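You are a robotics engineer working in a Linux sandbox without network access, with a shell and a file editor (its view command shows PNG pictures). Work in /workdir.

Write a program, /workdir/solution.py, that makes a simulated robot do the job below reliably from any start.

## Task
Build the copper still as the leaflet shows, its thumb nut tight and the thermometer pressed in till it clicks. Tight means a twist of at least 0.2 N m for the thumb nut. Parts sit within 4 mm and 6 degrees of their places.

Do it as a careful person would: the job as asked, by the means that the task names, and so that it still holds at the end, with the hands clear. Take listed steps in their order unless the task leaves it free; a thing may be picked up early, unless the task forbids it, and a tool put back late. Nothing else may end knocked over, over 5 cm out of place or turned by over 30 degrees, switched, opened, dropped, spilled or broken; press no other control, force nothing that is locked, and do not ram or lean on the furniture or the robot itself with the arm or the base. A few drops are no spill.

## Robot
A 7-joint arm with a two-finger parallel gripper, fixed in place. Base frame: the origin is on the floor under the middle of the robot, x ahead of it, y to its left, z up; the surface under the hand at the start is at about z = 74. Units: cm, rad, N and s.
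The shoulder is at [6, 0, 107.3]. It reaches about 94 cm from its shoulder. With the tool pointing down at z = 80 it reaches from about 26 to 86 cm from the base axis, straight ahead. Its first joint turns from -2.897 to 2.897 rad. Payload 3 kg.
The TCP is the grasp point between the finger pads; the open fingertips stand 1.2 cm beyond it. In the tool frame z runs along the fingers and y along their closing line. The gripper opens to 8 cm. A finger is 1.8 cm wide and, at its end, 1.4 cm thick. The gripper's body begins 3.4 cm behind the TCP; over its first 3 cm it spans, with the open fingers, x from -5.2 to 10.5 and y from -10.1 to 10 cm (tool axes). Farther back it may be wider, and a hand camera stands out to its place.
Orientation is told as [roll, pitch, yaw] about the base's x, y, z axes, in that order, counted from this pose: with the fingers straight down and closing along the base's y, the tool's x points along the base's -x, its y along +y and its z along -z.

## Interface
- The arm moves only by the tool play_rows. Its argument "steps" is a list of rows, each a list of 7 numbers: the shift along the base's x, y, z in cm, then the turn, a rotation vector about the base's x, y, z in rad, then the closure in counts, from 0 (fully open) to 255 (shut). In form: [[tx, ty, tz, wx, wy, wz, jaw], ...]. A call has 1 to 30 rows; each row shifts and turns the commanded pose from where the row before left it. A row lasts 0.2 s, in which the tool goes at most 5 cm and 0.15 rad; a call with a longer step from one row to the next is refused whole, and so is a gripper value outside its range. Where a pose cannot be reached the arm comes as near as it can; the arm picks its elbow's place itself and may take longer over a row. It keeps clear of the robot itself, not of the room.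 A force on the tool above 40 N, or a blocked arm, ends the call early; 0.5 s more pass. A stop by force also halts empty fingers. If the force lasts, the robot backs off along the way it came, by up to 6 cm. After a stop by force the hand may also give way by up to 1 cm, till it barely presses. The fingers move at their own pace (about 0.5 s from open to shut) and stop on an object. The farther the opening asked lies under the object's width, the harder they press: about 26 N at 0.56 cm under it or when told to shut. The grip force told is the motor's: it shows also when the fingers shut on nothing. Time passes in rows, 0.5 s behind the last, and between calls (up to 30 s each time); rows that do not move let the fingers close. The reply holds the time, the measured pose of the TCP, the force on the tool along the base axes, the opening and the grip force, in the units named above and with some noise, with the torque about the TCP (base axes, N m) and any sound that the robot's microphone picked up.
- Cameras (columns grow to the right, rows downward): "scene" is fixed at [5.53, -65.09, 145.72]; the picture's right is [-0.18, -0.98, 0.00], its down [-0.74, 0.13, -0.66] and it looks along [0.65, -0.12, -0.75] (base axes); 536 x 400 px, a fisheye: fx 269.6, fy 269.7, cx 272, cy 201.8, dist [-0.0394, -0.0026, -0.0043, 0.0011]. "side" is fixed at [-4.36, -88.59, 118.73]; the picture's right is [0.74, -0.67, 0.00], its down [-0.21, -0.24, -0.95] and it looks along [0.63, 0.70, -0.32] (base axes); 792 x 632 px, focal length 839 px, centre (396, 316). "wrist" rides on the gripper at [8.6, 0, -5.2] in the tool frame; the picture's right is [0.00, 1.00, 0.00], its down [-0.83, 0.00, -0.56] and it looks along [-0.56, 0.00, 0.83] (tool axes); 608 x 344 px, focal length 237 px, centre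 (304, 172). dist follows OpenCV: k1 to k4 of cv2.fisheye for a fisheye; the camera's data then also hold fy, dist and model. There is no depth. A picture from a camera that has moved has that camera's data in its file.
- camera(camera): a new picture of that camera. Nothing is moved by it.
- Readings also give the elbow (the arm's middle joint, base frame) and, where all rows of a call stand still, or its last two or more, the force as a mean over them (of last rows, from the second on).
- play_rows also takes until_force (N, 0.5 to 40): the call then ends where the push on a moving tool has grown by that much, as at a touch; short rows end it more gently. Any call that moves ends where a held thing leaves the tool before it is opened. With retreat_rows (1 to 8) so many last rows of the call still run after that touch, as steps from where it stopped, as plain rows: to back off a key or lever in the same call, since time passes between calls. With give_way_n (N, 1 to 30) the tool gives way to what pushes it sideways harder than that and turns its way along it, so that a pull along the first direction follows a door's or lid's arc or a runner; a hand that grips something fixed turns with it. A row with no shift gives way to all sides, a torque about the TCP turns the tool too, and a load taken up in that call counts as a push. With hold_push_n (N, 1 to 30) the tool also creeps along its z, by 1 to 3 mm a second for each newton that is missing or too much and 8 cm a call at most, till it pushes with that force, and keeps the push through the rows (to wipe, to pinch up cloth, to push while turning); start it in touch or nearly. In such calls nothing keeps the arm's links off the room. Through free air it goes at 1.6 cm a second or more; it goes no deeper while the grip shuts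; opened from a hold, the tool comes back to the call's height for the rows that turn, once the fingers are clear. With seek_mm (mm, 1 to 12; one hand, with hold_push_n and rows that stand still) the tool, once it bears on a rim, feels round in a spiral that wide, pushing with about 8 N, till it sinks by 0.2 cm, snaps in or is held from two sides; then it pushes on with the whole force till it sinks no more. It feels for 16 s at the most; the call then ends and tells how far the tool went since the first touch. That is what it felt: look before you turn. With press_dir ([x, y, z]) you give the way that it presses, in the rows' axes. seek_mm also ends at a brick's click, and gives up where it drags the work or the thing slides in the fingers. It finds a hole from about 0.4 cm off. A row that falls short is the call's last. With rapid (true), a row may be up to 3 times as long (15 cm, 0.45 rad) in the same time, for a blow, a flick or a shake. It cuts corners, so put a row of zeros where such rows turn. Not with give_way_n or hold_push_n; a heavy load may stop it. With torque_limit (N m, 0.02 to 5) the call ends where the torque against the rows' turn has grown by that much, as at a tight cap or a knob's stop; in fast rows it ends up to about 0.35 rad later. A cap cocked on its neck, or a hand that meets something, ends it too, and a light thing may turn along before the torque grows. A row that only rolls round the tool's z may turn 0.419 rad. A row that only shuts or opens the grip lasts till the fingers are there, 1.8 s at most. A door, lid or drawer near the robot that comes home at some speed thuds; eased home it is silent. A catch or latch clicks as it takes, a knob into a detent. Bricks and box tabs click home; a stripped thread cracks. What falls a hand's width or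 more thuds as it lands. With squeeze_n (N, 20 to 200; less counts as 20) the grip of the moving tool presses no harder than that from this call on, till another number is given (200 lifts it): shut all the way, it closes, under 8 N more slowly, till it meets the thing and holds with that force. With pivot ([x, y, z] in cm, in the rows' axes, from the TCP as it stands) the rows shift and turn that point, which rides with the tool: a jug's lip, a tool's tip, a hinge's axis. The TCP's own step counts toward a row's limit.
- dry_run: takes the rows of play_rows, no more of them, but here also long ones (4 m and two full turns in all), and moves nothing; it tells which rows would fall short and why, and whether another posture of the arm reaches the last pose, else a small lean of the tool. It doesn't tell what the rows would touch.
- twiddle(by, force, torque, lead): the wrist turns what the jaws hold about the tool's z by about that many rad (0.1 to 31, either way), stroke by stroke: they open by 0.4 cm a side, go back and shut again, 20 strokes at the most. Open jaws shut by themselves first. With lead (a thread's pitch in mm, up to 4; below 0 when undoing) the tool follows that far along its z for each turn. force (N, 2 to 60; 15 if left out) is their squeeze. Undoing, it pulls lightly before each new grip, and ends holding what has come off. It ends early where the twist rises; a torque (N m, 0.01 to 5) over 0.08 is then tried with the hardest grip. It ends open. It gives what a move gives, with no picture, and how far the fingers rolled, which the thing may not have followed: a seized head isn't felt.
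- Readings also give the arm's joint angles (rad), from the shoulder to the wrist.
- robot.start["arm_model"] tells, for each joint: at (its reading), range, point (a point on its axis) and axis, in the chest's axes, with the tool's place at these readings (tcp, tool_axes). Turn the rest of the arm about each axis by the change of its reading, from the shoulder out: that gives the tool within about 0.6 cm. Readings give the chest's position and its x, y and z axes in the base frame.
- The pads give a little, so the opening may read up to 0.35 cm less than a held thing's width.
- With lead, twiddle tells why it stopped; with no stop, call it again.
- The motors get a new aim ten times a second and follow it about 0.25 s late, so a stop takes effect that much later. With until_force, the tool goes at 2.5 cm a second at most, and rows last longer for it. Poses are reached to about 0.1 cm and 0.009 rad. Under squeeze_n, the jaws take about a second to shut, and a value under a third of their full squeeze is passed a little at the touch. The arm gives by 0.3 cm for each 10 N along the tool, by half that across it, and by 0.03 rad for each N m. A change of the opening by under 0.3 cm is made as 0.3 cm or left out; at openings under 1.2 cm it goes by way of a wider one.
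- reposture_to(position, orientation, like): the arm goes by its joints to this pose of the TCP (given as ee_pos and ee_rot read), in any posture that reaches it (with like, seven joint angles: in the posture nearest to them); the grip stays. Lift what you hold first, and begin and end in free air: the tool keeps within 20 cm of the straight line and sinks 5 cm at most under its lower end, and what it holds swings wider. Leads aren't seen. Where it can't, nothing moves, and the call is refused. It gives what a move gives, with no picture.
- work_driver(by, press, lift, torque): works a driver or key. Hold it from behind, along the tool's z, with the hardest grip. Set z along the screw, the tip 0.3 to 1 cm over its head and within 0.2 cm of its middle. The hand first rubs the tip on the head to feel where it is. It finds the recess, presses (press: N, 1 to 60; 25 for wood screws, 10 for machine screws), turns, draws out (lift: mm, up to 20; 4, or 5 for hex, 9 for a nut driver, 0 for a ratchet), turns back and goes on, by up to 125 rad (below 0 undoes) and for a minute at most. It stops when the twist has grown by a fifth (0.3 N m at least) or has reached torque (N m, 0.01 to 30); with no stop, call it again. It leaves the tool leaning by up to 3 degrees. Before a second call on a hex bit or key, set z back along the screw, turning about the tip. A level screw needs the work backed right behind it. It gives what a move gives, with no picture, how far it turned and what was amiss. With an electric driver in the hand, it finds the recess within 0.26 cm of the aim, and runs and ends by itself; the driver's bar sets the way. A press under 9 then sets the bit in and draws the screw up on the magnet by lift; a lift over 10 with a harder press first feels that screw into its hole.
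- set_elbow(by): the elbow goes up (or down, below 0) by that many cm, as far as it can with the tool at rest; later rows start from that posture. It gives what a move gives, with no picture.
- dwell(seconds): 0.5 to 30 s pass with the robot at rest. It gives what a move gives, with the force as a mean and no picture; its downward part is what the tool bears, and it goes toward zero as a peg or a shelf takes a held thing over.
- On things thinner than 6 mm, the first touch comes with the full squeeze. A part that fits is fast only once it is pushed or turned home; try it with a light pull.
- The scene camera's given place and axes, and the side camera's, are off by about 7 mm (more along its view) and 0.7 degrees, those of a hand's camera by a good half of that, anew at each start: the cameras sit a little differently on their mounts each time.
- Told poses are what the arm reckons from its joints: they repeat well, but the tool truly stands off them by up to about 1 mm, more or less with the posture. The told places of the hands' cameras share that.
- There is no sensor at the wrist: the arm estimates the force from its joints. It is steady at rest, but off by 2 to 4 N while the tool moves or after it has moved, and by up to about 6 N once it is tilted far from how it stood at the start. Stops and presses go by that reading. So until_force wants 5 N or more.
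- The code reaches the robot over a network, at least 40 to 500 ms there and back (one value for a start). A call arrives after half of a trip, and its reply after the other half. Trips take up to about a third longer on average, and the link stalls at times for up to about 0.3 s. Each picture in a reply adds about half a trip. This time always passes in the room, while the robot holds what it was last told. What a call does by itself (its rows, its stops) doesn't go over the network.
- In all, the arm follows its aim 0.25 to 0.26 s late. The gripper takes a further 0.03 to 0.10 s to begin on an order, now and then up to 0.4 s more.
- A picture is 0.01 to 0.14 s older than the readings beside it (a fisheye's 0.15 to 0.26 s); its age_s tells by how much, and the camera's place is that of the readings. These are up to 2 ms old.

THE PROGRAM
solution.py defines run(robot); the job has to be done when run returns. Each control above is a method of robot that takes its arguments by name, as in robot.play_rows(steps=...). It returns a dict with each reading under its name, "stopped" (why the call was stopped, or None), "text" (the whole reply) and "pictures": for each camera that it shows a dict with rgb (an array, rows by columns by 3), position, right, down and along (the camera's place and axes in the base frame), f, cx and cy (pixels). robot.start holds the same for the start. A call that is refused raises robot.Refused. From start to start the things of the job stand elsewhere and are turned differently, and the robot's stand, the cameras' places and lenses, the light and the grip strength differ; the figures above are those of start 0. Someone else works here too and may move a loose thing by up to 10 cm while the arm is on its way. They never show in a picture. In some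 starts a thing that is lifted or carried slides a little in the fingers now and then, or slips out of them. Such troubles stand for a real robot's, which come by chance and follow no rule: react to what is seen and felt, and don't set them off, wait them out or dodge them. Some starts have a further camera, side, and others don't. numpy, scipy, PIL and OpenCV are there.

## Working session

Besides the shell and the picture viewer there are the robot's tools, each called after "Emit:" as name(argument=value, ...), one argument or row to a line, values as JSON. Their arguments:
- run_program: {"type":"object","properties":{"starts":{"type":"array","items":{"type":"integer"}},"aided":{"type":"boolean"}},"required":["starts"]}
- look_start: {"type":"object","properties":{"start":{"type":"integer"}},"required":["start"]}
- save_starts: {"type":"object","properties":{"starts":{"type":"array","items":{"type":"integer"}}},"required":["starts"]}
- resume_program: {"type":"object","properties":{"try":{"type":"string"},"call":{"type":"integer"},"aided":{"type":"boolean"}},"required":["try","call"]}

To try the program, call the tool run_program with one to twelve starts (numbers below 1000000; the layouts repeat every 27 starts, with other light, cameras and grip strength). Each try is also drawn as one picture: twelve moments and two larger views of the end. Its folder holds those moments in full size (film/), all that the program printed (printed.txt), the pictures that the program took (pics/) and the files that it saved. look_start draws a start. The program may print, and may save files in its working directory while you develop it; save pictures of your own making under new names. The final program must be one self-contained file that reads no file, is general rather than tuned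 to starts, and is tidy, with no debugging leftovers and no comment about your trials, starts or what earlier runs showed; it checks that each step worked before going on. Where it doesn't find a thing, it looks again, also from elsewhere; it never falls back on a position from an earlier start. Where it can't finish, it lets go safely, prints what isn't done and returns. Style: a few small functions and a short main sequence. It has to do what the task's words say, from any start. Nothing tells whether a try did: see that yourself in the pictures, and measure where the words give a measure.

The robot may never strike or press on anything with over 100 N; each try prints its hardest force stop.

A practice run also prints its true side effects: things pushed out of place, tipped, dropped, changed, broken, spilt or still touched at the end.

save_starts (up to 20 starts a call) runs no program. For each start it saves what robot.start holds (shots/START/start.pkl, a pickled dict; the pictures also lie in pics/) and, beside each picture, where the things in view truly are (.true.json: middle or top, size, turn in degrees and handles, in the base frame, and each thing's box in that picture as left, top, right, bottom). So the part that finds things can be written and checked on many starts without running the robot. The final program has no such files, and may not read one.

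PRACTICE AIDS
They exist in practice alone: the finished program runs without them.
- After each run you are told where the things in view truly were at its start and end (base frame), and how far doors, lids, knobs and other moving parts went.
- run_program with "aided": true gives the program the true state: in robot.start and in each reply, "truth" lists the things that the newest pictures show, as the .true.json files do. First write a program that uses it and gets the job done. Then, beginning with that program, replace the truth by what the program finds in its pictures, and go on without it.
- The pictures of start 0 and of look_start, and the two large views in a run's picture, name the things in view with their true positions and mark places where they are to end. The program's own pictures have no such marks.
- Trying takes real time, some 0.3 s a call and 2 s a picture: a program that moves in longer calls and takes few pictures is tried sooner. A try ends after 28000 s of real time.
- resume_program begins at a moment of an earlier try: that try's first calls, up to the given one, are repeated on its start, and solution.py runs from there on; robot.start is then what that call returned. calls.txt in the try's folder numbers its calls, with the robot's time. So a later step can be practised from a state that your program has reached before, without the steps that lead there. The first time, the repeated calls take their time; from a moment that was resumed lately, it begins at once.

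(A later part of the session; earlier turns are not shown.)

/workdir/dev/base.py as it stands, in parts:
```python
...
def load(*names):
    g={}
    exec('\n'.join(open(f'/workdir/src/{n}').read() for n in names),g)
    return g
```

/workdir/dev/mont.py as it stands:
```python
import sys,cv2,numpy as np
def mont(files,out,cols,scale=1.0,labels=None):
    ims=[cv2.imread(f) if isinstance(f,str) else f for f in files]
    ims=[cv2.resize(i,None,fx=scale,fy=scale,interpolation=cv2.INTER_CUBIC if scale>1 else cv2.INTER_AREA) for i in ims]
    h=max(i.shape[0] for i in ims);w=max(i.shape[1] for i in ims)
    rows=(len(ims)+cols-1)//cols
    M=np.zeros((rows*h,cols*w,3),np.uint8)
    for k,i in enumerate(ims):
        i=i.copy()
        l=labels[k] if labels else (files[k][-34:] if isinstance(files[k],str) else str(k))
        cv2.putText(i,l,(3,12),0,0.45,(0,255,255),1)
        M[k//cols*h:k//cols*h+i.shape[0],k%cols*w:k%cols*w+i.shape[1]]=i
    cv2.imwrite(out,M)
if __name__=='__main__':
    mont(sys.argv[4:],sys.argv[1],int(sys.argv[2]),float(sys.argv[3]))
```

View /workdir/dev/v/m.png

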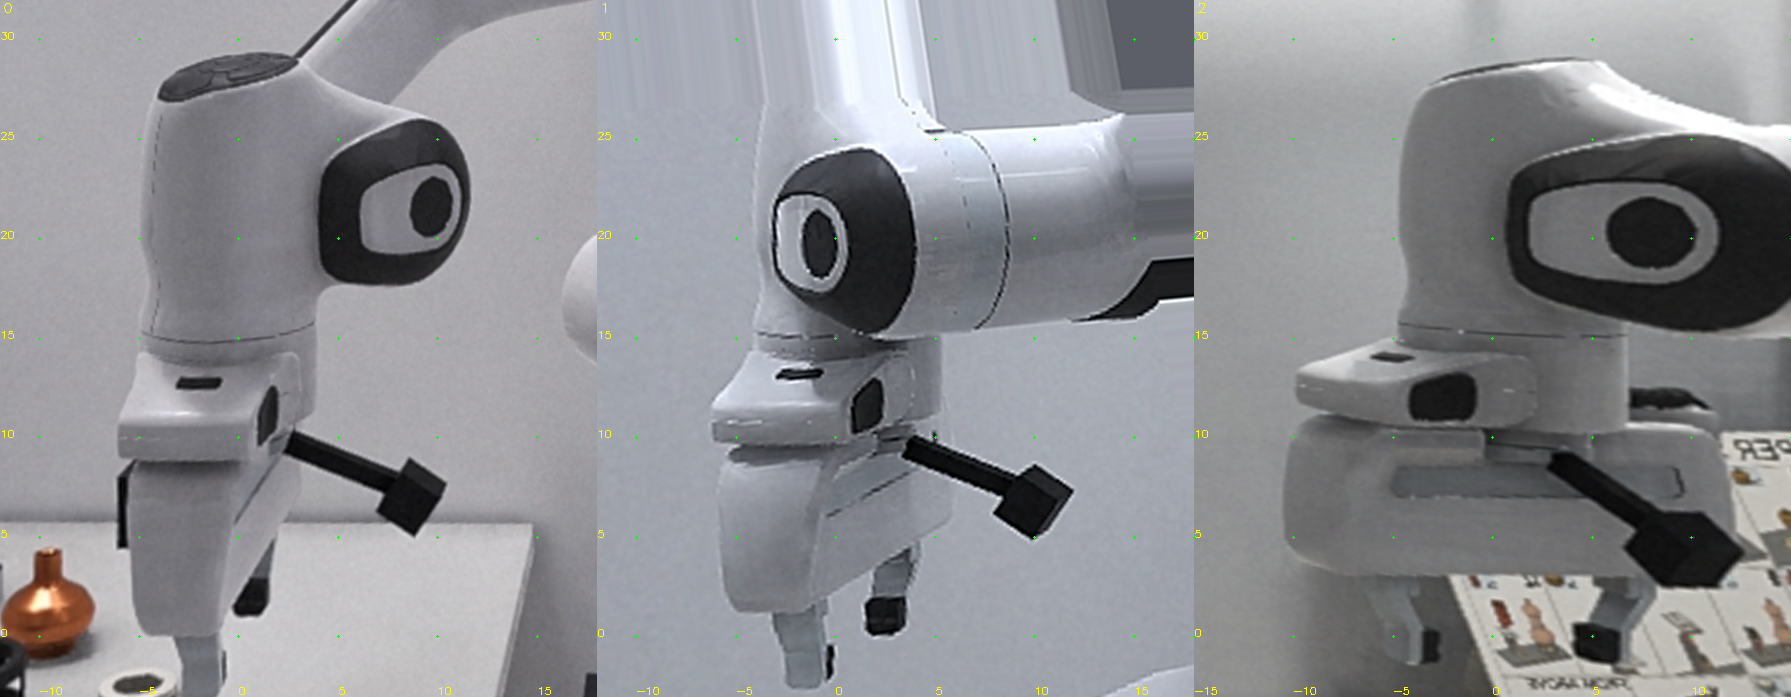

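```bash
cd /workdir; ls; ls dev src runs; cat src/a_geom.py
```

```text
dev
pics
runs
shots
solution.py
src
start0
dev:
allT.pkl
base.py
calbase.py
calbase2.py
crops.py
fitparts.py
handchk.py
lib0.py
mont.py
mounts.pkl
parts0.py
plot.py
rect.py
sfit.py
tab.py
v
view0.py

runs:
003_start0
004_start0
005_start0
006_start0
006_start1
006_start11
006_start13
006_start2
006_start20
006_start23
006_start6

src:
a_geom.py
"""Builds the copper still as its leaflet shows. Lengths are in cm, angles in rad, forces in N."""
from itertools import product

import cv2
import numpy as np
from scipy import ndimage
from scipy.spatial.transform import Rotation

UP = np.array([0.0, 0.0, 1.0])


# ------------------------------------------------------------------ geometry

def unit(v):
    v = np.asarray(v, float)
    return v / (np.linalg.norm(v, axis=-1, keepdims=True) + 1e-12)


def rot(vector):
    return cv2.Rodrigues(np.asarray(vector, float))[0]


def rotvec(matrix):
    return Rotation.from_matrix(matrix).as_rotvec()


def pose(position=(0, 0, 0), turn=(0, 0, 0)):
    """A 4 x 4 pose from a position and a rotation (vector or matrix)."""
    result = np.eye(4)
    result[:3, :3] = turn if np.ndim(turn) == 2 else rot(turn)
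    result[:3, 3] = position
    return result


def inverse(frame):
    return pose(-frame[:3, :3].T @ frame[:3, 3], frame[:3, :3].T)


def carry(frame, points):
    return np.asarray(points, float) @ frame[:3, :3].T + frame[:3, 3]


def shifted(frame, by):
    return pose(frame[:3, 3] + by, frame[:3, :3])


def turned(frame, vector, about=None):
    """The pose turned by a rotation vector (base axes) about a point, by default its origin."""
    about = frame[:3, 3] if about is None else np.asarray(about)
    return pose(about, vector) @ shifted(frame, -about)


def yaw_of(frame):
    return np.arctan2(frame[1, 0], frame[0, 0])


def tilt_of(frame):
    return np.arccos(np.clip(frame[2, 2], -1, 1))


def heading(angle):
    return np.stack([np.cos(angle), np.sin(angle), np.zeros_like(angle)], -1)


def along(a, b, spacing):
    """Evenly spread points between a and b, without the ends."""
    a, b = np.asarray(a, float), np.asarray(b, float)
    count = max(1, int(round(np.linalg.norm(b - a) / spacing)))
    return a + (np.arange(count)[:, None] + 0.5) / count * (b - a)


# ------------------------------------------------------------------ solids
# Each solid tells its signed distance from points, and its edges (points, tangents) for an eye.

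class Lathe:
    """A closed (radius, height) outline, anticlockwise, turned about an upright axis.
    A third number marks a corner that shows as a circle."""
    CELL = 0.04

    def __init__(self, colour, outline, at=(0, 0), sides=True):
        self.colour, self.sides, self.at = colour, sides, np.array([*at, 0.0])
        self.marked = [len(corner) > 2 for corner in outline]
        self.outline = np.array([corner[:2] for corner in outline], float)
        radius, (low, high) = self.outline[:, 0].max(), np.sort(self.outline[:, 1])[[0, -1]]
        self.bounds = self.at + [[-radius, -radius, low], [radius, radius, high]]
        self.origin = np.array([0, low - 1])
        grid = np.zeros((int((high - low + 2) / self.CELL), int((radius + 1) / self.CELL)), np.uint8)
        cv2.fillPoly(grid, [np.int32(np.round((self.outline - self.origin) / self.CELL * 16))], 1, shift=4)
        inside, outside = (ndimage.distance_transform_edt(g) for g in (grid, 1 - grid))
        self.field = (outside - inside + grid) * self.CELL

    def distance(self, points):
        points = points - self.at
        cell = np.stack([points[..., 2] - self.origin[1], np.hypot(points[..., 0], points[..., 1])], -1) / self.CELL
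        index = np.clip(np.rint(cell), 0, np.array(self.field.shape) - 1).astype(int)
        near, beyond = self.field[index[..., 0], index[..., 1]], np.abs(cell - index) * self.CELL
        return near + np.where(near > 0.5, np.hypot(beyond[..., 0], beyond[..., 1]), 0)

    def edges(self, eye, spacing):
        eye = eye - self.at
        reach, bearing = np.hypot(eye[0], eye[1]) + 1e-6, np.arctan2(eye[1], eye[0])
        corners = self.outline
        steps = np.roll(corners, -1, 0) - corners
        normals = unit(steps[:, ::-1] * [1, -1])
        level = normals[:, 0] * corners[:, 0] + normals[:, 1] * (corners[:, 1] - eye[2])
        for i, (radius, height) in enumerate(corners):
            if radius > 0:
                angles = along([0], [2 * np.pi], min(0.4, spacing / radius))[:, 0]
                facing = [normals[k, 0] * reach * np.cos(angles) > level[k] for k in (i - 1, i)]
                angles = bearing + angles[self.marked[i] | (self.sides & (facing[0] != facing[1]))]
                yield self.at + radius * heading(angles) + height * UP, heading(angles + np.pi / 2)
            if self.sides and abs(level[i]) < normals[i, 0] * reach:
                for sign in (-1, 1):
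                    plane = np.stack([heading(bearing + sign * np.arccos(level[i] / normals[i, 0] / reach)), UP])
                    points = along(corners[i], corners[i] + steps[i], spacing) @ plane
                    yield self.at + points, np.tile(unit(steps[i]) @ plane, (len(points), 1))


class Block:
    """A box between two corners; its lowest edges are left out where they lie in shadow."""

    def __init__(self, colour, low, high, foot=False):
        self.colour, self.foot, self.bounds = colour, foot, np.array([low, high], float)

    def distance(self, points):
        beyond = np.maximum(self.bounds[0] - points, points - self.bounds[1])
        return np.linalg.norm(np.maximum(beyond, 0), axis=-1) + np.minimum(beyond.max(-1), 0)

    def edges(self, eye, spacing):
        for axis, corner in product(range(3), product((0, 1), repeat=3)):
            if corner[axis] == 0 and (axis == 2 or corner[2] or self.foot):
                start = self.bounds[corner, range(3)]
                step = np.eye(3)[axis] * (self.bounds[1] - self.bounds[0])
                points = along(start, start + step, spacing)
                yield points, np.tile(unit(step), (len(points), 1))


class Pipe:
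    """A round tube along a path."""

    def __init__(self, colour, radius, path):
        self.colour, self.radius, self.path = colour, radius, np.array(path, float)
        self.bounds = np.array([self.path.min(0) - radius, self.path.max(0) + radius])

    def distance(self, points):
        gaps = []
        for a, b in zip(self.path, self.path[1:]):
            share = np.clip((points - a) @ (b - a) / np.sum((b - a) ** 2), 0, 1)
            gaps.append(np.linalg.norm(points - a - share[..., None] * (b - a), axis=-1))
        return np.min(gaps, 0) - self.radius

    def edges(self, eye, spacing):
        for a, b in zip(self.path, self.path[1:]):
            points = along(a, b, spacing)
            side = self.radius * unit(np.cross(b - a, eye - a))
            yield np.vstack([points + side, points - side]), np.tile(unit(b - a), (2 * len(points), 1))


class Shape:
    """A rigid thing made of solids, with the rims (x, y, z, radius) of its holes."""

    def __init__(self, *solids, rims=(), spacing=0.25):
        self.solids, self.rims, self.spacing = solids, rims, spacing
        corners = np.vstack([solid.bounds for solid in solids])
        self.bounds = np.array([corners.min(0), corners.max(0)])
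        self.middle = self.bounds.mean(0)
        self.radius = np.linalg.norm(self.bounds[1] - self.middle)
        self.aspects = {}

    def distance(self, points):
        return np.min([solid.distance(points) for solid in self.solids], 0)

    def hides(self, points, eye, depth=-0.02):
        """Whether the way from each point to the eye leads through this shape."""
        rays = unit(eye - points)
        nearest = np.sum((self.middle - points) * rays, 1)
        close = np.linalg.norm(points + rays * nearest[:, None] - self.middle, axis=1) < self.radius
        active, gone = np.flatnonzero(close), np.maximum(nearest - self.radius, 0.08)
        end = np.minimum(nearest + self.radius, np.linalg.norm(eye - points, axis=1))
        hidden = np.zeros(len(points), bool)
        while len(active):
            gap = self.distance(points[active] + rays[active] * gone[active, None])
            hidden[active] = gap < depth
            gone[active] += np.maximum(0.7 * (gap - depth), 0.1)
            active = active[~hidden[active] & (gone[active] < end[active])]
        return hidden

    def edges(self, eye, coarse=1.0):
        """Points and tangents of the edges that show from the eye, all in the shape's own axes."""
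        spacing = self.spacing * coarse
        found = [edge for solid in self.solids for edge in solid.edges(eye, spacing)]
        for *centre, radius in self.rims:
            angles = along([0], [2 * np.pi], min(0.4, spacing / radius))[:, 0]
            found.append((centre + radius * heading(angles), heading(angles + np.pi / 2)))
        points, tangents = (np.vstack(column) for column in zip(*found))
        shown = ~self.hides(points, eye)
        return points[shown], tangents[shown]
```

```bash
cd /workdir; cat dev/base.py dev/lib0.py dev/view0.py dev/parts0.py
```

```text
import sys,pickle,glob
sys.path.insert(0,'/workdir/dev')
from mont import mont
def load(*names):
    g={}
    exec('\n'.join(open(f'/workdir/src/{n}').read() for n in names),g)
    return g
import numpy as np, cv2, pickle, time
from scipy.spatial.transform import Rotation as Rot
R0=np.diag([-1.,1.,-1.])
CAM_T=np.array([8.6,0,-5.2])
CAM_R=np.array([[0,1,0],[-0.8272,0,-0.5619],[-0.5619,0,0.8272]]).T
def unit(v): v=np.asarray(v,float); return v/np.linalg.norm(v)
def rv(v): return Rot.from_rotvec(v).as_matrix()
def rz(a): return rv([0,0,a])
class Arm:
    def __init__(s,robot):
        s.r=robot; s.last=robot.start; s.jaw=0; s.sync()
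    def meas(s):
        return np.array(s.last['ee_pos'],float),Rot.from_euler('xyz',s.last['ee_rot']).as_matrix()@R0
    def sync(s): s.p,s.R=s.meas()
    def rows(s,p,R,step=4.0,turn=0.14):
        d=np.asarray(p)-s.p; w=Rot.from_matrix(R@s.R.T).as_rotvec()
        n=max(1,int(np.ceil(max(np.linalg.norm(d)/step,np.linalg.norm(w)/turn))))
        return [[*map(float,d/n),*map(float,w/n),s.jaw]]*n
    def go(s,p,R=None,step=4.0,**kw):
        R=s.R if R is None else R
        rows=s.rows(p,R,step)
        for i in range(0,len(rows),30):
            s.last=s.r.play_rows(steps=rows[i:i+30],**kw)
            if s.last['stopped']:
                print('STOP',s.last['stopped']); s.sync(); return False
        s.p,s.R=np.array(p,float),R
        e=np.linalg.norm(s.meas()[0]-s.p)
        if e>0.5: print('short',e,s.last['text']); s.sync()
        return True
    def grip(s,jaw,**kw):
        s.jaw=jaw; s.last=s.r.play_rows(steps=[[0,0,0,0,0,0,jaw]],**kw); return s.last['gripper_width']
    def pic(s,c='wrist'):
        return s.r.camera(camera=c)['pictures'][c]
def cam_pose(cpos,target,hint=None):
    """tool pose for the camera at cpos looking at target, picture's down towards hint"""
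    a=unit(np.subtract(target,cpos))
    h=np.array([0,0,1.]) if hint is None else np.asarray(hint,float)
    d=unit(h-a*(h@a)); r=np.cross(d,a)
    R=np.column_stack([r,d,a])@CAM_R.T
    R=Rot.from_matrix(R).as_matrix()
    return np.asarray(cpos)-R@CAM_T,R
def ray(c,u,v):
    return unit(np.array(c['along'])+np.array(c['right'])*(u-c['cx'])/c['f']+np.array(c['down'])*(v-c['cy'])/c['f'])
def onz(c,u,v,z):
    d=ray(c,u,v); p=np.array(c['position']); return p+d*(z-p[2])/d[2]
def proj(c,P):
    d=np.asarray(P)-np.array(c['position']); z=d@np.array(c['along'])
    return np.stack([c['cx']+c['f']*(d@np.array(c['right']))/z,c['cy']+c['f']*(d@np.array(c['down']))/z],-1)
class Kin:
    def __init__(s,start):
        m=start['arm_model']; c=np.array(start['chest position'])
        s.q0=np.array(m['at']); s.lim=np.array(m['range']); s.pt=np.array(m['point'])+c
        s.ax=np.array([unit(a) for a in m['axis']]); s.tcp=np.array(m['tcp'])+c
        s.R=Rot.from_matrix(np.array(m['tool_axes']).T).as_matrix()
    def fk(s,q):
        R=np.eye(3);t=np.zeros(3);P=[];A=[]
        for i in range(7):
            P.append(R@s.pt[i]+t);A.append(R@s.ax[i])
            Ri=cv2.Rodrigues(s.ax[i]*(q[i]-s.q0[i]))[0]
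            t=R@(s.pt[i]-Ri@s.pt[i])+t;R=R@Ri
        return R@s.tcp+t,R@s.R,np.array(P),np.array(A)
    def ik(s,p,R,q,it=60):
        q=np.array(q,float)
        for _ in range(it):
            p1,R1,P,A=s.fk(q)
            e=np.r_[(p-p1)/30,cv2.Rodrigues(R@R1.T)[0].ravel()]
            if np.linalg.norm(e)<1e-3: return q,True
            J=np.vstack([np.cross(A,p1-P).T/30,A.T])
            dq=J.T@np.linalg.solve(J@J.T+1e-3*np.eye(6),e)
            q=np.clip(q+dq*min(1,0.3/np.abs(dq).max()),s.lim[:,0],s.lim[:,1])
        return q,False
class View:
    def __init__(s,pic):
        s.rgb=pic['rgb']; s.f=pic['f']; s.c=np.array([pic['cx'],pic['cy']],float)
        s.told=pose(pic['position'],Rotation.from_matrix(np.column_stack([pic['right'],pic['down'],pic['along']])).as_matrix())
        s.im=cv2.GaussianBlur(s.rgb.astype(np.float32),(0,0),0.5)
        s.mount=np.zeros(6)
    def cam(s,m=None):
        m=s.mount if m is None else m
        return s.told@pose(m[:3],m[3:6])
    def project(s,P,cam=None):
        cam=s.cam() if cam is None else cam
        L=(P-cam[:3,3])@cam[:3,:3]
        return s.c-0.5+s.f*L[...,:2]/np.maximum(L[...,2:],0.5)
    def sample(s,im,px):
        return cv2.remap(im,px[...,0].astype(np.float32),px[...,1].astype(np.float32),cv2.INTER_CUBIC,borderMode=cv2.BORDER_REPLICATE)
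    def match(s,px,n,reach):
        t=np.arange(-reach-1,reach+1.01,0.25)
        side=n[:,::-1]*[1,-1]
        prof=sum(s.sample(s.im,px[:,None]+t[:,None]*n[:,None]+k*side[:,None]) for k in(-1,0,1))/3
        g=np.linalg.norm(prof[:,4:]-prof[:,:-4],axis=-1); t=t[2:-2]
        lev=prof[:,2:-2].mean(-1)
        pk=(g[:,1:-1]>g[:,:-2])&(g[:,1:-1]>=g[:,2:])
        st=g[:,1:-1]/(lev[:,1:-1]+30)
        sc=pk*np.minimum(st,0.6)*np.exp(-0.5*(t[1:-1]/(0.6*reach))**2)
        k=sc.argmax(1);i=np.arange(len(k))
        a,b,c=g[i,k],g[i,k+1],g[i,k+2]
        off=t[k+1]+0.125*(a-c)/np.minimum(a-2*b+c,-1e-6)
        return np.clip(off,-reach-1,reach+1),pk[i,k]*st[i,k]
def hand(w):
    return Shape(*[Block('',*np.sort(np.array(b)*[1,sg,1],0)) for sg in(1,-1) for b in([[-1.1,w/2-0.25,-1.3],[1.1,w/2+1.7,1.45]],[[-1.2,w/2,-5],[1.3,w/2+2.9,-0.5]])])
MOUNT=pose([8.63,0,-5.28],Rotation.from_matrix(np.array([[0,1,0],[-0.8272,0,-0.5619],[-0.5619,0,0.8272]]).T).as_matrix())
def visible(v,shape,F,others=(),w=8.0):
    cam=v.cam(); P,T=shape.edges(carry(inverse(F),cam[:3,3]))
    W=carry(F,P); px=v.project(W,cam)
    ok=(px>3).all(1)&(px<[604,340]).all(1)&((W-cam[:3,3])@cam[:3,2]>3)
    for sh,G in [*others,(hand(w),v.told@inverse(MOUNT))]:
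        Gi=inverse(G); ok&=~sh.hides(carry(Gi,W),carry(Gi,cam[:3,3]),0.1 if sh.solids[0].colour=='' else -0.02)
    d=v.project(W+0.01*T@F[:3,:3].T,cam)-px
    ok&=np.linalg.norm(d,axis=1)>0.01*0.3*v.f/np.linalg.norm(W-cam[:3,3],axis=1)
    return P[ok],px[ok],unit(d[ok])[:,::-1]*[1,-1]
def overlay(v,items,Z=4,size=None,others=(),w=8.0,centre=None,flip=True):
    px=np.vstack([visible(v,sh,F,others,w)[1] for sh,F in items])
    if len(px)==0: return np.zeros((10,10,3),np.uint8)
    c=(px.min(0)+px.max(0))/2 if centre is None else centre
    if size is None: size=600
    Z=Z or size/((px.max(0)-px.min(0)).max()+16)
    sg=-1 if flip else 1
    M=np.array([[sg*Z,0,size/2-sg*Z*c[0]],[0,sg*Z,size/2-sg*Z*c[1]]])
    g=(255*(v.rgb/255.)**0.8).astype(np.uint8)
    im=cv2.warpAffine(np.ascontiguousarray(g[:,:,::-1]),M,(size,size),flags=cv2.INTER_CUBIC)
    for p in px@M[:,:2].T+M[:,2]: cv2.circle(im,(int(p[0]*16),int(p[1]*16)),16,(0,255,0),-1,cv2.LINE_AA,4)
    return im
from sfit import *
import re
# numbers that end in ~ are free
SRC={
'spirit burner':"Shape(Lathe('brass',[(0,0),(1.85~,0),(2.0~,0.15),(2.0~,2.1~,1),(0.8~,2.5~),(0.8~,2.75~),(0.3~,3.0~),(0.3~,3.3),(0,3.3)]))",
'stove ring':"Shape(Lathe('black',[(3.3~,4.0~),(4.25~,4.0~),(4.25~,5.0),(3.3~,4.8~)]),Lathe('black',[(3.75~,0),(4.25~,0),(4.25~,1.0~),(3.75~,1.0~)]))",
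'boiler pot':"Shape(Lathe('copper',[(0,0),(3.2~,0),(4.2~,1),(4.8~,2),(5.0~,3),(4.8~,4),(4.1~,5),(3.1~,5.8),(2.4~,6.2),(2.4~,7.1),(2.85~,7.15~),(2.85~,7.5,1),(2.05~,7.5,1),(2.05,1),(0,1)]))",
'seal ring':"Shape(Lathe('white',[(1.7~,0),(2.0,0),(2.0,0.9),(2.85~,0.9~),(2.85~,1.4,1),(1.8~,1.4,1)]))",
'herb column':"Shape(Lathe('copper',[(1.4,0),(1.65,0),(1.65,1),(2.6~,1.1~),(2.6~,5.5),(2.8~,5.6~),(2.8~,5.9~),(2.4~,6.0,1),(2.3,1.4),(1.4,1.2)]))",
'lavender basket':"Shape(Lathe('purple',[(0,0),(2.2~,0),(2.2~,2.8~,1),(0,2.8)]),Lathe('steel',[(0,2.8),(0.25~,2.8),(0.25~,4.7),(0.65~,4.7~),(0.65~,6.15~),(0,6.2)]))",
'onion head':"Shape(Lathe('copper',[(0,0),(2.2~,0),(2.2~,0.9),(2.8~,1.2),(3.5~,2.1),(3.7~,2.9),(3.4~,3.8),(2.3~,4.8),(1.2~,5.6),(1.05~,6),(1.05~,7.8,1),(0.65~,7.8,1),(0.65,6),(0,6)]))",
'receiver bottle':"Shape(Lathe('amber',[(0,0),(1.5~,0),(1.6~,0.2),(1.6~,5.3~),(1.35~,5.9~),(0.85~,6.3~),(0.9~,7.9),(0,7.9)]))",
'cooler jacket':"Shape(Lathe('copper',[(0,0),(0.35,0),(0.35,1.4),(1.6,1.4),(1.6,2.4),(2.75~,2.4~),(2.75~,11.3),(2.95~,11.4~),(2.95~,11.7~),(2.55~,11.8,1),(2.5,2.8),(0,2.8)]))",
'cooling coil':"Shape(Lathe('copper',[(0,0),(2.3~,0),(2.3~,0.4~),(2.15~,0.5),(2.15~,7.8),(0,7.8)]),Lathe('brass',[(2.1~,8.3~),(2.4~,8.3~),(2.4~,8.8~),(2.1~,8.8~)]),Lathe('brass',[(0,10.5),(0.5,10.5),(1.05~,10.9~),(1.05~,13.1,1),(0.65~,13.1,1),(0.6,11.5),(0,11.5)]))",
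'thumb nut':"Shape(Lathe('brass',[(0.3,0),(0.8,0),(0.8,0.3),(1.33~,0.3~),(1.33~,1.55~,1),(0.3~,1.6,1)]))",
'thermometer':"Shape(Lathe('white',[(0,0),(0.25,0),(0.25,1.5),(1.6~,1.5~),(1.6~,3.0~,1),(0,3.0)]))",
'cooler bracket':"Shape(Block('steel',[-2.4~,-5.4~,0],[2.4~,5.4~,0.8],True),rims=[(0,-2.7~,0.8,1.7~),(0,2.3~,0.8,0.33~),(0,4.6~,0.8,0.3~)])",
'swan neck':"Shape(Lathe('brass',[(0,0),(0.5~,0),(0.55~,0.9),(1.05~,0.9~),(1.05~,1.4~),(0,1.4)],(-7,0)),Lathe('brass',[(0,0),(0.5~,0),(0.55~,0.9),(1.05~,0.9~),(1.05~,1.4~),(0,1.4)],(7,0)),Lathe('copper',[(0,1.4),(0.8~,1.4),(0.8~,5.4,1),(0.3~,5.4,1),(0.3,4),(0,4)],(-7,0)),Pipe('copper',0.55~,[(-7,0,3.5~),(-4.5,0,4.2~),(5,0,3.6~),(6.4~,0,3.1~),(7,0,2.2~),(7,0,1.4)]))",
}
def parse(src):
    p=[float(x) for x in re.findall(r'(-?[\d.]+)~',src)]
    t=re.sub(r'-?[\d.]+~','{}',src)
    return np.array(p),(lambda q:eval(t.format(*q))),(lambda q:t.format(*[f'{x:.2f}~' for x in q]))
def tpose(t):
    F=pose([*t['centre'][:2],t['foot_top_z'][0]],[0,0,np.radians(t['yaw'])]); return F
def data(s):
    L,T=pickle.load(open(f'runs/006_start{s}/log.pkl','rb'))
    if s==0: L=L+pickle.load(open('runs/005_start0/log.pkl','rb'))
    m=pickle.load(open('dev/mounts.pkl','rb'))[s]
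    V=[View(l['cam']) for l in L]
    for v,l in zip(V,L): v.mount=m; v.tag=l['tag']
    return V,T,m
if __name__=='__main__':
    V,T,m=data(0);ims=[];lab=[]
    for n in list(SRC)[int(sys.argv[1]):int(sys.argv[2])]:
        p,mk,fmt=parse(SRC[n]);F=tpose(T[n])
        vs=[v for v in V if v.tag[0]==n]
        if len(vs)<2: vs+=[sorted([v for v in V if v not in vs and len(visible(v,mk(p),F)[0])>60],key=lambda v:np.linalg.norm(v.told[:3,3]-F[:3,3]))[0]]
        for v in vs: ims.append(overlay(v,[(mk(p),F)],0,450));lab.append(n)
    mont(ims,'dev/v/m.png',4,1,lab)
```

View /workdir/start0/pics/000_side.png

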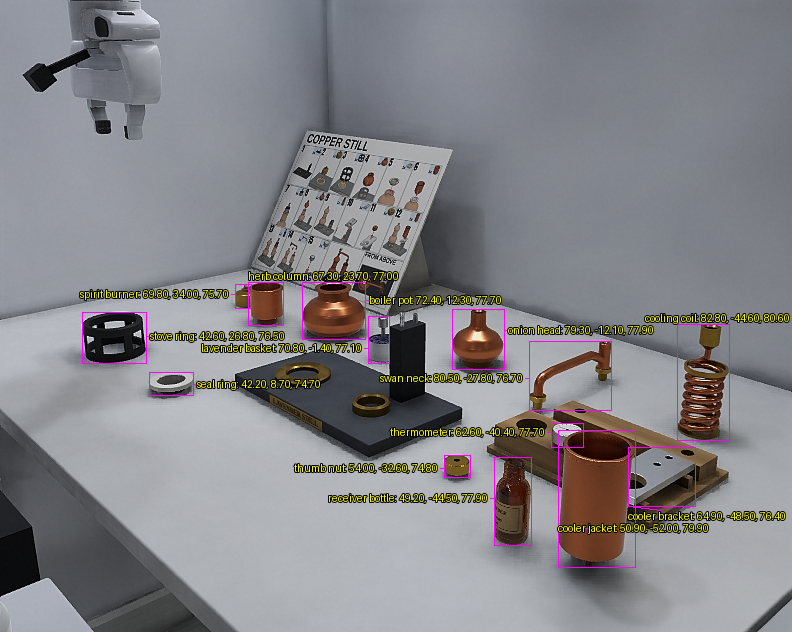

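```bash
cd /workdir; cat dev/plot.py dev/mont.py; cat solution.py | head -80; python -c "
import pickle
T=pickle.load(open('dev/allT.pkl','rb'))
print(type(T), list(T)[:50])
for k,v in T[0].items(): print(k,v)
"; cat shots/0/pics/000_wrist.true.json | head -c 1500
```

```text
import pickle,numpy as np,cv2,sys
sys.path.insert(0,'dev')
from mont import mont
A=pickle.load(open('dev/allT.pkl','rb'))
ims=[];L=[]
for s,T in A.items():
    im=np.full((330,300,3),255,np.uint8)
    k=2
    def p(x,y): return (int(130-k*y),int(215-k*x))
    cv2.circle(im,p(0,0),8,(0,0,0),-1)
    cv2.circle(im,p(0,0),86*k,(200,200,200),1)
    for n,t in T.items():
        c=t['centre']
        if 'size' not in t: continue
        sz=t['size']
        if abs(sz[0]-sz[1])<0.1: cv2.circle(im,p(*c[:2]),int(sz[0]*k/2),(0,0,255),1)
        else:
            a=np.radians(t['yaw']);R=np.array([[np.cos(a),-np.sin(a)],[np.sin(a),np.cos(a)]])
            pts=[p(*(np.array(c[:2])+R@np.array([i*sz[0]/2,j*sz[1]/2]))) for i,j in[(1,1),(1,-1),(-1,-1),(-1,1)]]
            cv2.polylines(im,[np.array(pts)],True,(255,0,0),1)
        cv2.putText(im,n.split()[-1][:3],p(*c[:2]),0,0.3,(0,100,0),1)
    cv2.rectangle(im,(0,0),(299,329),(0,0,0));cv2.rectangle(im,(0,0),(50,16),(0,0,0),-1)
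    ims.append(im[:300]);L.append(str(s))
mont(ims[:30],'dev/v/m.png',6,1,L)
for s,T in A.items():
    print(s,{n:(T[n]['centre'],T[n]['yaw'],T[n]['tilt']) for n in('still base','parts board','swan neck') if n in T})
print(A[2].get('still base'),A[2].get('parts board'), A[3].get('still base'),A[13].get('parts board'))
import sys,cv2,numpy as np
def mont(files,out,cols,scale=1.0,labels=None):
    ims=[cv2.imread(f) if isinstance(f,str) else f for f in files]
    ims=[cv2.resize(i,None,fx=scale,fy=scale,interpolation=cv2.INTER_CUBIC if scale>1 else cv2.INTER_AREA) for i in ims]
    h=max(i.shape[0] for i in ims);w=max(i.shape[1] for i in ims)
    rows=(len(ims)+cols-1)//cols
    M=np.zeros((rows*h,cols*w,3),np.uint8)
    for k,i in enumerate(ims):
        i=i.copy()
        l=labels[k] if labels else (files[k][-34:] if isinstance(files[k],str) else str(k))
        cv2.putText(i,l,(3,12),0,0.45,(0,255,255),1)
        M[k//cols*h:k//cols*h+i.shape[0],k%cols*w:k%cols*w+i.shape[1]]=i
    cv2.imwrite(out,M)
if __name__=='__main__':
    mont(sys.argv[4:],sys.argv[1],int(sys.argv[2]),float(sys.argv[3]))
import numpy as np, cv2, pickle, time
from scipy.spatial.transform import Rotation as Rot
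R0=np.diag([-1.,1.,-1.])
CAM_T=np.array([8.6,0,-5.2])
CAM_R=np.array([[0,1,0],[-0.8272,0,-0.5619],[-0.5619,0,0.8272]]).T
def unit(v): v=np.asarray(v,float); return v/np.linalg.norm(v)
def rv(v): return Rot.from_rotvec(v).as_matrix()
def rz(a): return rv([0,0,a])
class Arm:
    def __init__(s,robot):
        s.r=robot; s.last=robot.start; s.jaw=0; s.sync()
    def meas(s):
        return np.array(s.last['ee_pos'],float),Rot.from_euler('xyz',s.last['ee_rot']).as_matrix()@R0
    def sync(s): s.p,s.R=s.meas()
    def rows(s,p,R,step=4.0,turn=0.14):
        d=np.asarray(p)-s.p; w=Rot.from_matrix(R@s.R.T).as_rotvec()
        n=max(1,int(np.ceil(max(np.linalg.norm(d)/step,np.linalg.norm(w)/turn))))
        return [[*map(float,d/n),*map(float,w/n),s.jaw]]*n
    def go(s,p,R=None,step=4.0,**kw):
        R=s.R if R is None else R
        rows=s.rows(p,R,step)
        for i in range(0,len(rows),30):
            s.last=s.r.play_rows(steps=rows[i:i+30],**kw)
            if s.last['stopped']:
                print('STOP',s.last['stopped']); s.sync(); return False
        s.p,s.R=np.array(p,float),R
        e=np.linalg.norm(s.meas()[0]-s.p)
        if e>0.5: print('short',e,s.last['text']); s.sync()
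        return True
    def grip(s,jaw,**kw):
        s.jaw=jaw; s.last=s.r.play_rows(steps=[[0,0,0,0,0,0,jaw]],**kw); return s.last['gripper_width']
    def pic(s,c='wrist'):
        return s.r.camera(camera=c)['pictures'][c]
def cam_pose(cpos,target,hint=None):
    """tool pose for the camera at cpos looking at target, picture's down towards hint"""
    a=unit(np.subtract(target,cpos))
    h=np.array([0,0,1.]) if hint is None else np.asarray(hint,float)
    d=unit(h-a*(h@a)); r=np.cross(d,a)
    R=np.column_stack([r,d,a])@CAM_R.T
    R=Rot.from_matrix(R).as_matrix()
    return np.asarray(cpos)-R@CAM_T,R
def ray(c,u,v):
    return unit(np.array(c['along'])+np.array(c['right'])*(u-c['cx'])/c['f']+np.array(c['down'])*(v-c['cy'])/c['f'])
def onz(c,u,v,z):
    d=ray(c,u,v); p=np.array(c['position']); return p+d*(z-p[2])/d[2]
def proj(c,P):
    d=np.asarray(P)-np.array(c['position']); z=d@np.array(c['along'])
    return np.stack([c['cx']+c['f']*(d@np.array(c['right']))/z,c['cy']+c['f']*(d@np.array(c['down']))/z],-1)
class Kin:
    def __init__(s,start):
        m=start['arm_model']; c=np.array(start['chest position'])
        s.q0=np.array(m['at']); s.lim=np.array(m['range']); s.pt=np.array(m['point'])+c
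        s.ax=np.array([unit(a) for a in m['axis']]); s.tcp=np.array(m['tcp'])+c
        s.R=Rot.from_matrix(np.array(m['tool_axes']).T).as_matrix()
    def fk(s,q):
        R=np.eye(3);t=np.zeros(3);P=[];A=[]
        for i in range(7):
            P.append(R@s.pt[i]+t);A.append(R@s.ax[i])
            Ri=cv2.Rodrigues(s.ax[i]*(q[i]-s.q0[i]))[0]
            t=R@(s.pt[i]-Ri@s.pt[i])+t;R=R@Ri
        return R@s.tcp+t,R@s.R,np.array(P),np.array(A)
    def ik(s,p,R,q,it=60):
        q=np.array(q,float)
        for _ in range(it):
            p1,R1,P,A=s.fk(q)
            e=np.r_[(p-p1)/30,cv2.Rodrigues(R@R1.T)[0].ravel()]
            if np.linalg.norm(e)<1e-3: return q,True
            J=np.vstack([np.cross(A,p1-P).T/30,A.T])
            dq=J.T@np.linalg.solve(J@J.T+1e-3*np.eye(6),e)
            q=np.clip(q+dq*min(1,0.3/np.abs(dq).max()),s.lim[:,0],s.lim[:,1])
        return q,False
LOG=[];T={}
def shot(A,tag):
    r=A.r.camera(camera='wrist');c=r['pictures']['wrist']
    for t in r.get('truth',[]): T[t['name']]=t
    LOG.append(dict(tag=tag,cam=c,pos=A.last['ee_pos'],rot=A.last['ee_rot'],cmd=(A.p.copy(),A.R.copy()),q=A.last['joint angles'],w=A.last['gripper_width']))
def polar(az,r,z,pitch=0,yaw=0):
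    return np.array([6+r*np.cos(az),r*np.sin(az),z]),rz(az)@rv([0,-pitch,0])@rz(yaw)@R0
def still(A,n=2): A.last=A.r.play_rows(steps=[[0,0,0,0,0,0,A.jaw]]*n)
def run(robot):
<class 'dict'> [0, 1, 2, 3, 4, 5, 6, 7, 8, 9, 10, 11, 12, 13, 14, 15, 16, 17, 18, 19, 20, 21, 22, 23, 24, 25, 26, 27, 28, 29, 30, 31, 32, 33, 54, 55, 56, 1000, 1001, 1002]
spirit burner {'name': 'spirit burner', 'centre': [69.8, 34.0, 75.7], 'size': [4.0, 4.0, 3.3], 'yaw': -166.0, 'tilt': 0, 'foot_top_z': [74.0, 77.3], 'box': [30, 224, 37, 235]}
stove ring {'name': 'stove ring', 'centre': [42.6, 26.8, 76.5], 'size': [8.5, 8.5, 5.0], 'yaw': 94.0, 'tilt': 0, 'foot_top_z': [74.0, 79.0], 'box': [15, 264, 39, 297]}
boiler pot {'name': 'boiler pot', 'centre': [72.4, 12.3, 77.7], 'size': [10.0, 10.0, 7.5], 'yaw': -88.0, 'tilt': 0, 'foot_top_z': [74.0, 81.5], 'box': [53, 206, 73, 230]}
seal ring {'name': 'seal ring', 'centre': [42.2, 8.7, 74.7], 'size': [5.7, 5.7, 1.4], 'yaw': 59.0, 'tilt': 0, 'foot_top_z': [74.0, 75.4], 'box': [47, 274, 62, 293]}
herb column {'name': 'herb column', 'centre': [67.3, 23.7, 77.0], 'size': [5.6, 5.6, 6.0], 'yaw': 119.0, 'tilt': 0, 'foot_top_z': [74.0, 80.0], 'box': [35, 220, 50, 238]}
lavender basket {'name': 'lavender basket', 'centre': [70.8, -1.4, 77.1], 'size': [4.4, 4.4, 6.2], 'yaw': -99.0, 'tilt': 0, 'foot_top_z': [74.0, 80.2], 'box': [80, 210, 92, 225]}
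onion head {'name': 'onion head', 'centre': [79.3, -12.1, 77.9], 'size': [7.4, 7.4, 7.8], 'yaw': 104.0, 'tilt': 0, 'foot_top_z': [74.0, 81.8], 'box': [102, 186, 118, 207]}
receiver bottle {'name': 'receiver bottle', 'centre': [49.2, -44.5, 77.9], 'size': [3.2, 3.2, 7.9], 'yaw': -117.0, 'tilt': 0, 'foot_top_z': [74.0, 81.9], 'box': [172, 243, 187, 262]}
cooler bracket {'name': 'cooler bracket', 'centre': [64.9, -48.5, 76.4], 'size': [4.8, 10.8, 0.8], 'yaw': -91.0, 'tilt': 0, 'foot_top_z': [76.0, 76.8], 'box': [184, 200, 199, 228]}
cooler jacket {'name': 'cooler jacket', 'centre': [50.9, -52.0, 79.9], 'size': [5.9, 5.9, 11.8], 'yaw': 176.0, 'tilt': 0, 'foot_top_z': [74.0, 85.8], 'box': [187, 221, 213, 255]}
cooling coil {'name': 'cooling coil', 'centre': [82.8, -44.6, 80.6], 'size': [4.8, 4.8, 13.1], 'yaw': 76.0, 'tilt': 0, 'foot_top_z': [74.0, 87.1], 'box': [174, 156, 191, 189]}
swan neck {'name': 'swan neck', 'centre': [80.5, -27.8, 76.7], 'size': [16.1, 2.1, 5.4], 'yaw': -180.0, 'tilt': 0, 'foot_top_z': [74.0, 79.4], 'box': [139, 172, 150, 208]}
thumb nut {'name': 'thumb nut', 'centre': [54.0, -32.6, 74.8], 'size': [2.7, 2.7, 1.6], 'yaw': 5.0, 'tilt': 0, 'foot_top_z': [74.0, 75.6], 'box': [144, 244, 153, 253]}
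thermometer {'name': 'thermometer', 'centre': [62.6, -40.4, 77.7], 'size': [3.2, 3.2, 3.0], 'yaw': -91.0, 'tilt': 0, 'foot_top_z': [76.2, 79.2], 'box': [163, 213, 173, 224]}
{"time_s": 0.0, "things": [{"name": "spirit burner", "centre": [69.8, 34.0, 75.7], "size": [4.0, 4.0, 3.3], "yaw": -166.0, "tilt": 0, "foot_top_z": [74.0, 77.3], "box": [354, 198, 375, 219]}, {"name": "stove ring", "centre": [42.6, 26.8, 76.5], "size": [8.5, 8.5, 5.0], "yaw": 94.0, "tilt": 0, "foot_top_z": [74.0, 79.0], "box": [313, 33, 379, 105]}, {"name": "boiler pot", "centre": [72.4, 12.3, 77.7], "size": [10.0, 10.0, 7.5], "yaw": -88.0, "tilt": 0, "foot_top_z": [74.0, 81.5], "box": [235, 201, 284, 251]}, {"name": "seal ring", "centre": [42.2, 8.7, 74.7], "size": [5.7, 5.7, 1.4], "yaw": 59.0, "tilt": 0, "foot_top_z": [74.0, 75.4], "box": [194, 41, 236, 85]}, {"name": "herb column", "centre": [67.3, 23.7, 77.0], "size": [5.6, 5.6, 6.0], "yaw": 119.0, "tilt": 0, "foot_top_z": [74.0, 80.0], "box": [301, 189, 332, 227]}, {"name": "lavender basket", "centre": [70.8, -1.4, 77.1], "size": [4.4, 4.4, 6.2], "yaw": -99.0, "tilt": 0, "foot_top_z": [74.0, 80.2], "box": [180, 201, 207, 232]}, {"name": "onion head", "centre": [79.3, -12.1, 77.9], "size": [7.4, 7.4, 7.8], "yaw": 104.0, "tilt": 0, "foot_top_z": [74.0, 81.8], "box": [134, 229, 171, 253]}, {"name": "receiver bottle", "centre": [49.2, -44.5, 77.9], "size": [3.2, 3.2, 7.9], "yaw": -117.0, "tilt": 0, "foot_top_z": [74.0, 81.9]}, {"name": "cooler bracket", "centre": [64.9, -48.5, 76.4], "size": [4.8, 10.8, 0.8], "yaw": -91.0, "tilt": 0, "foot_top_z": [76.0, 76.8]}, {"name": "cooler jacket", "centre": [50.9, -52.0, 79.9], "size"
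```

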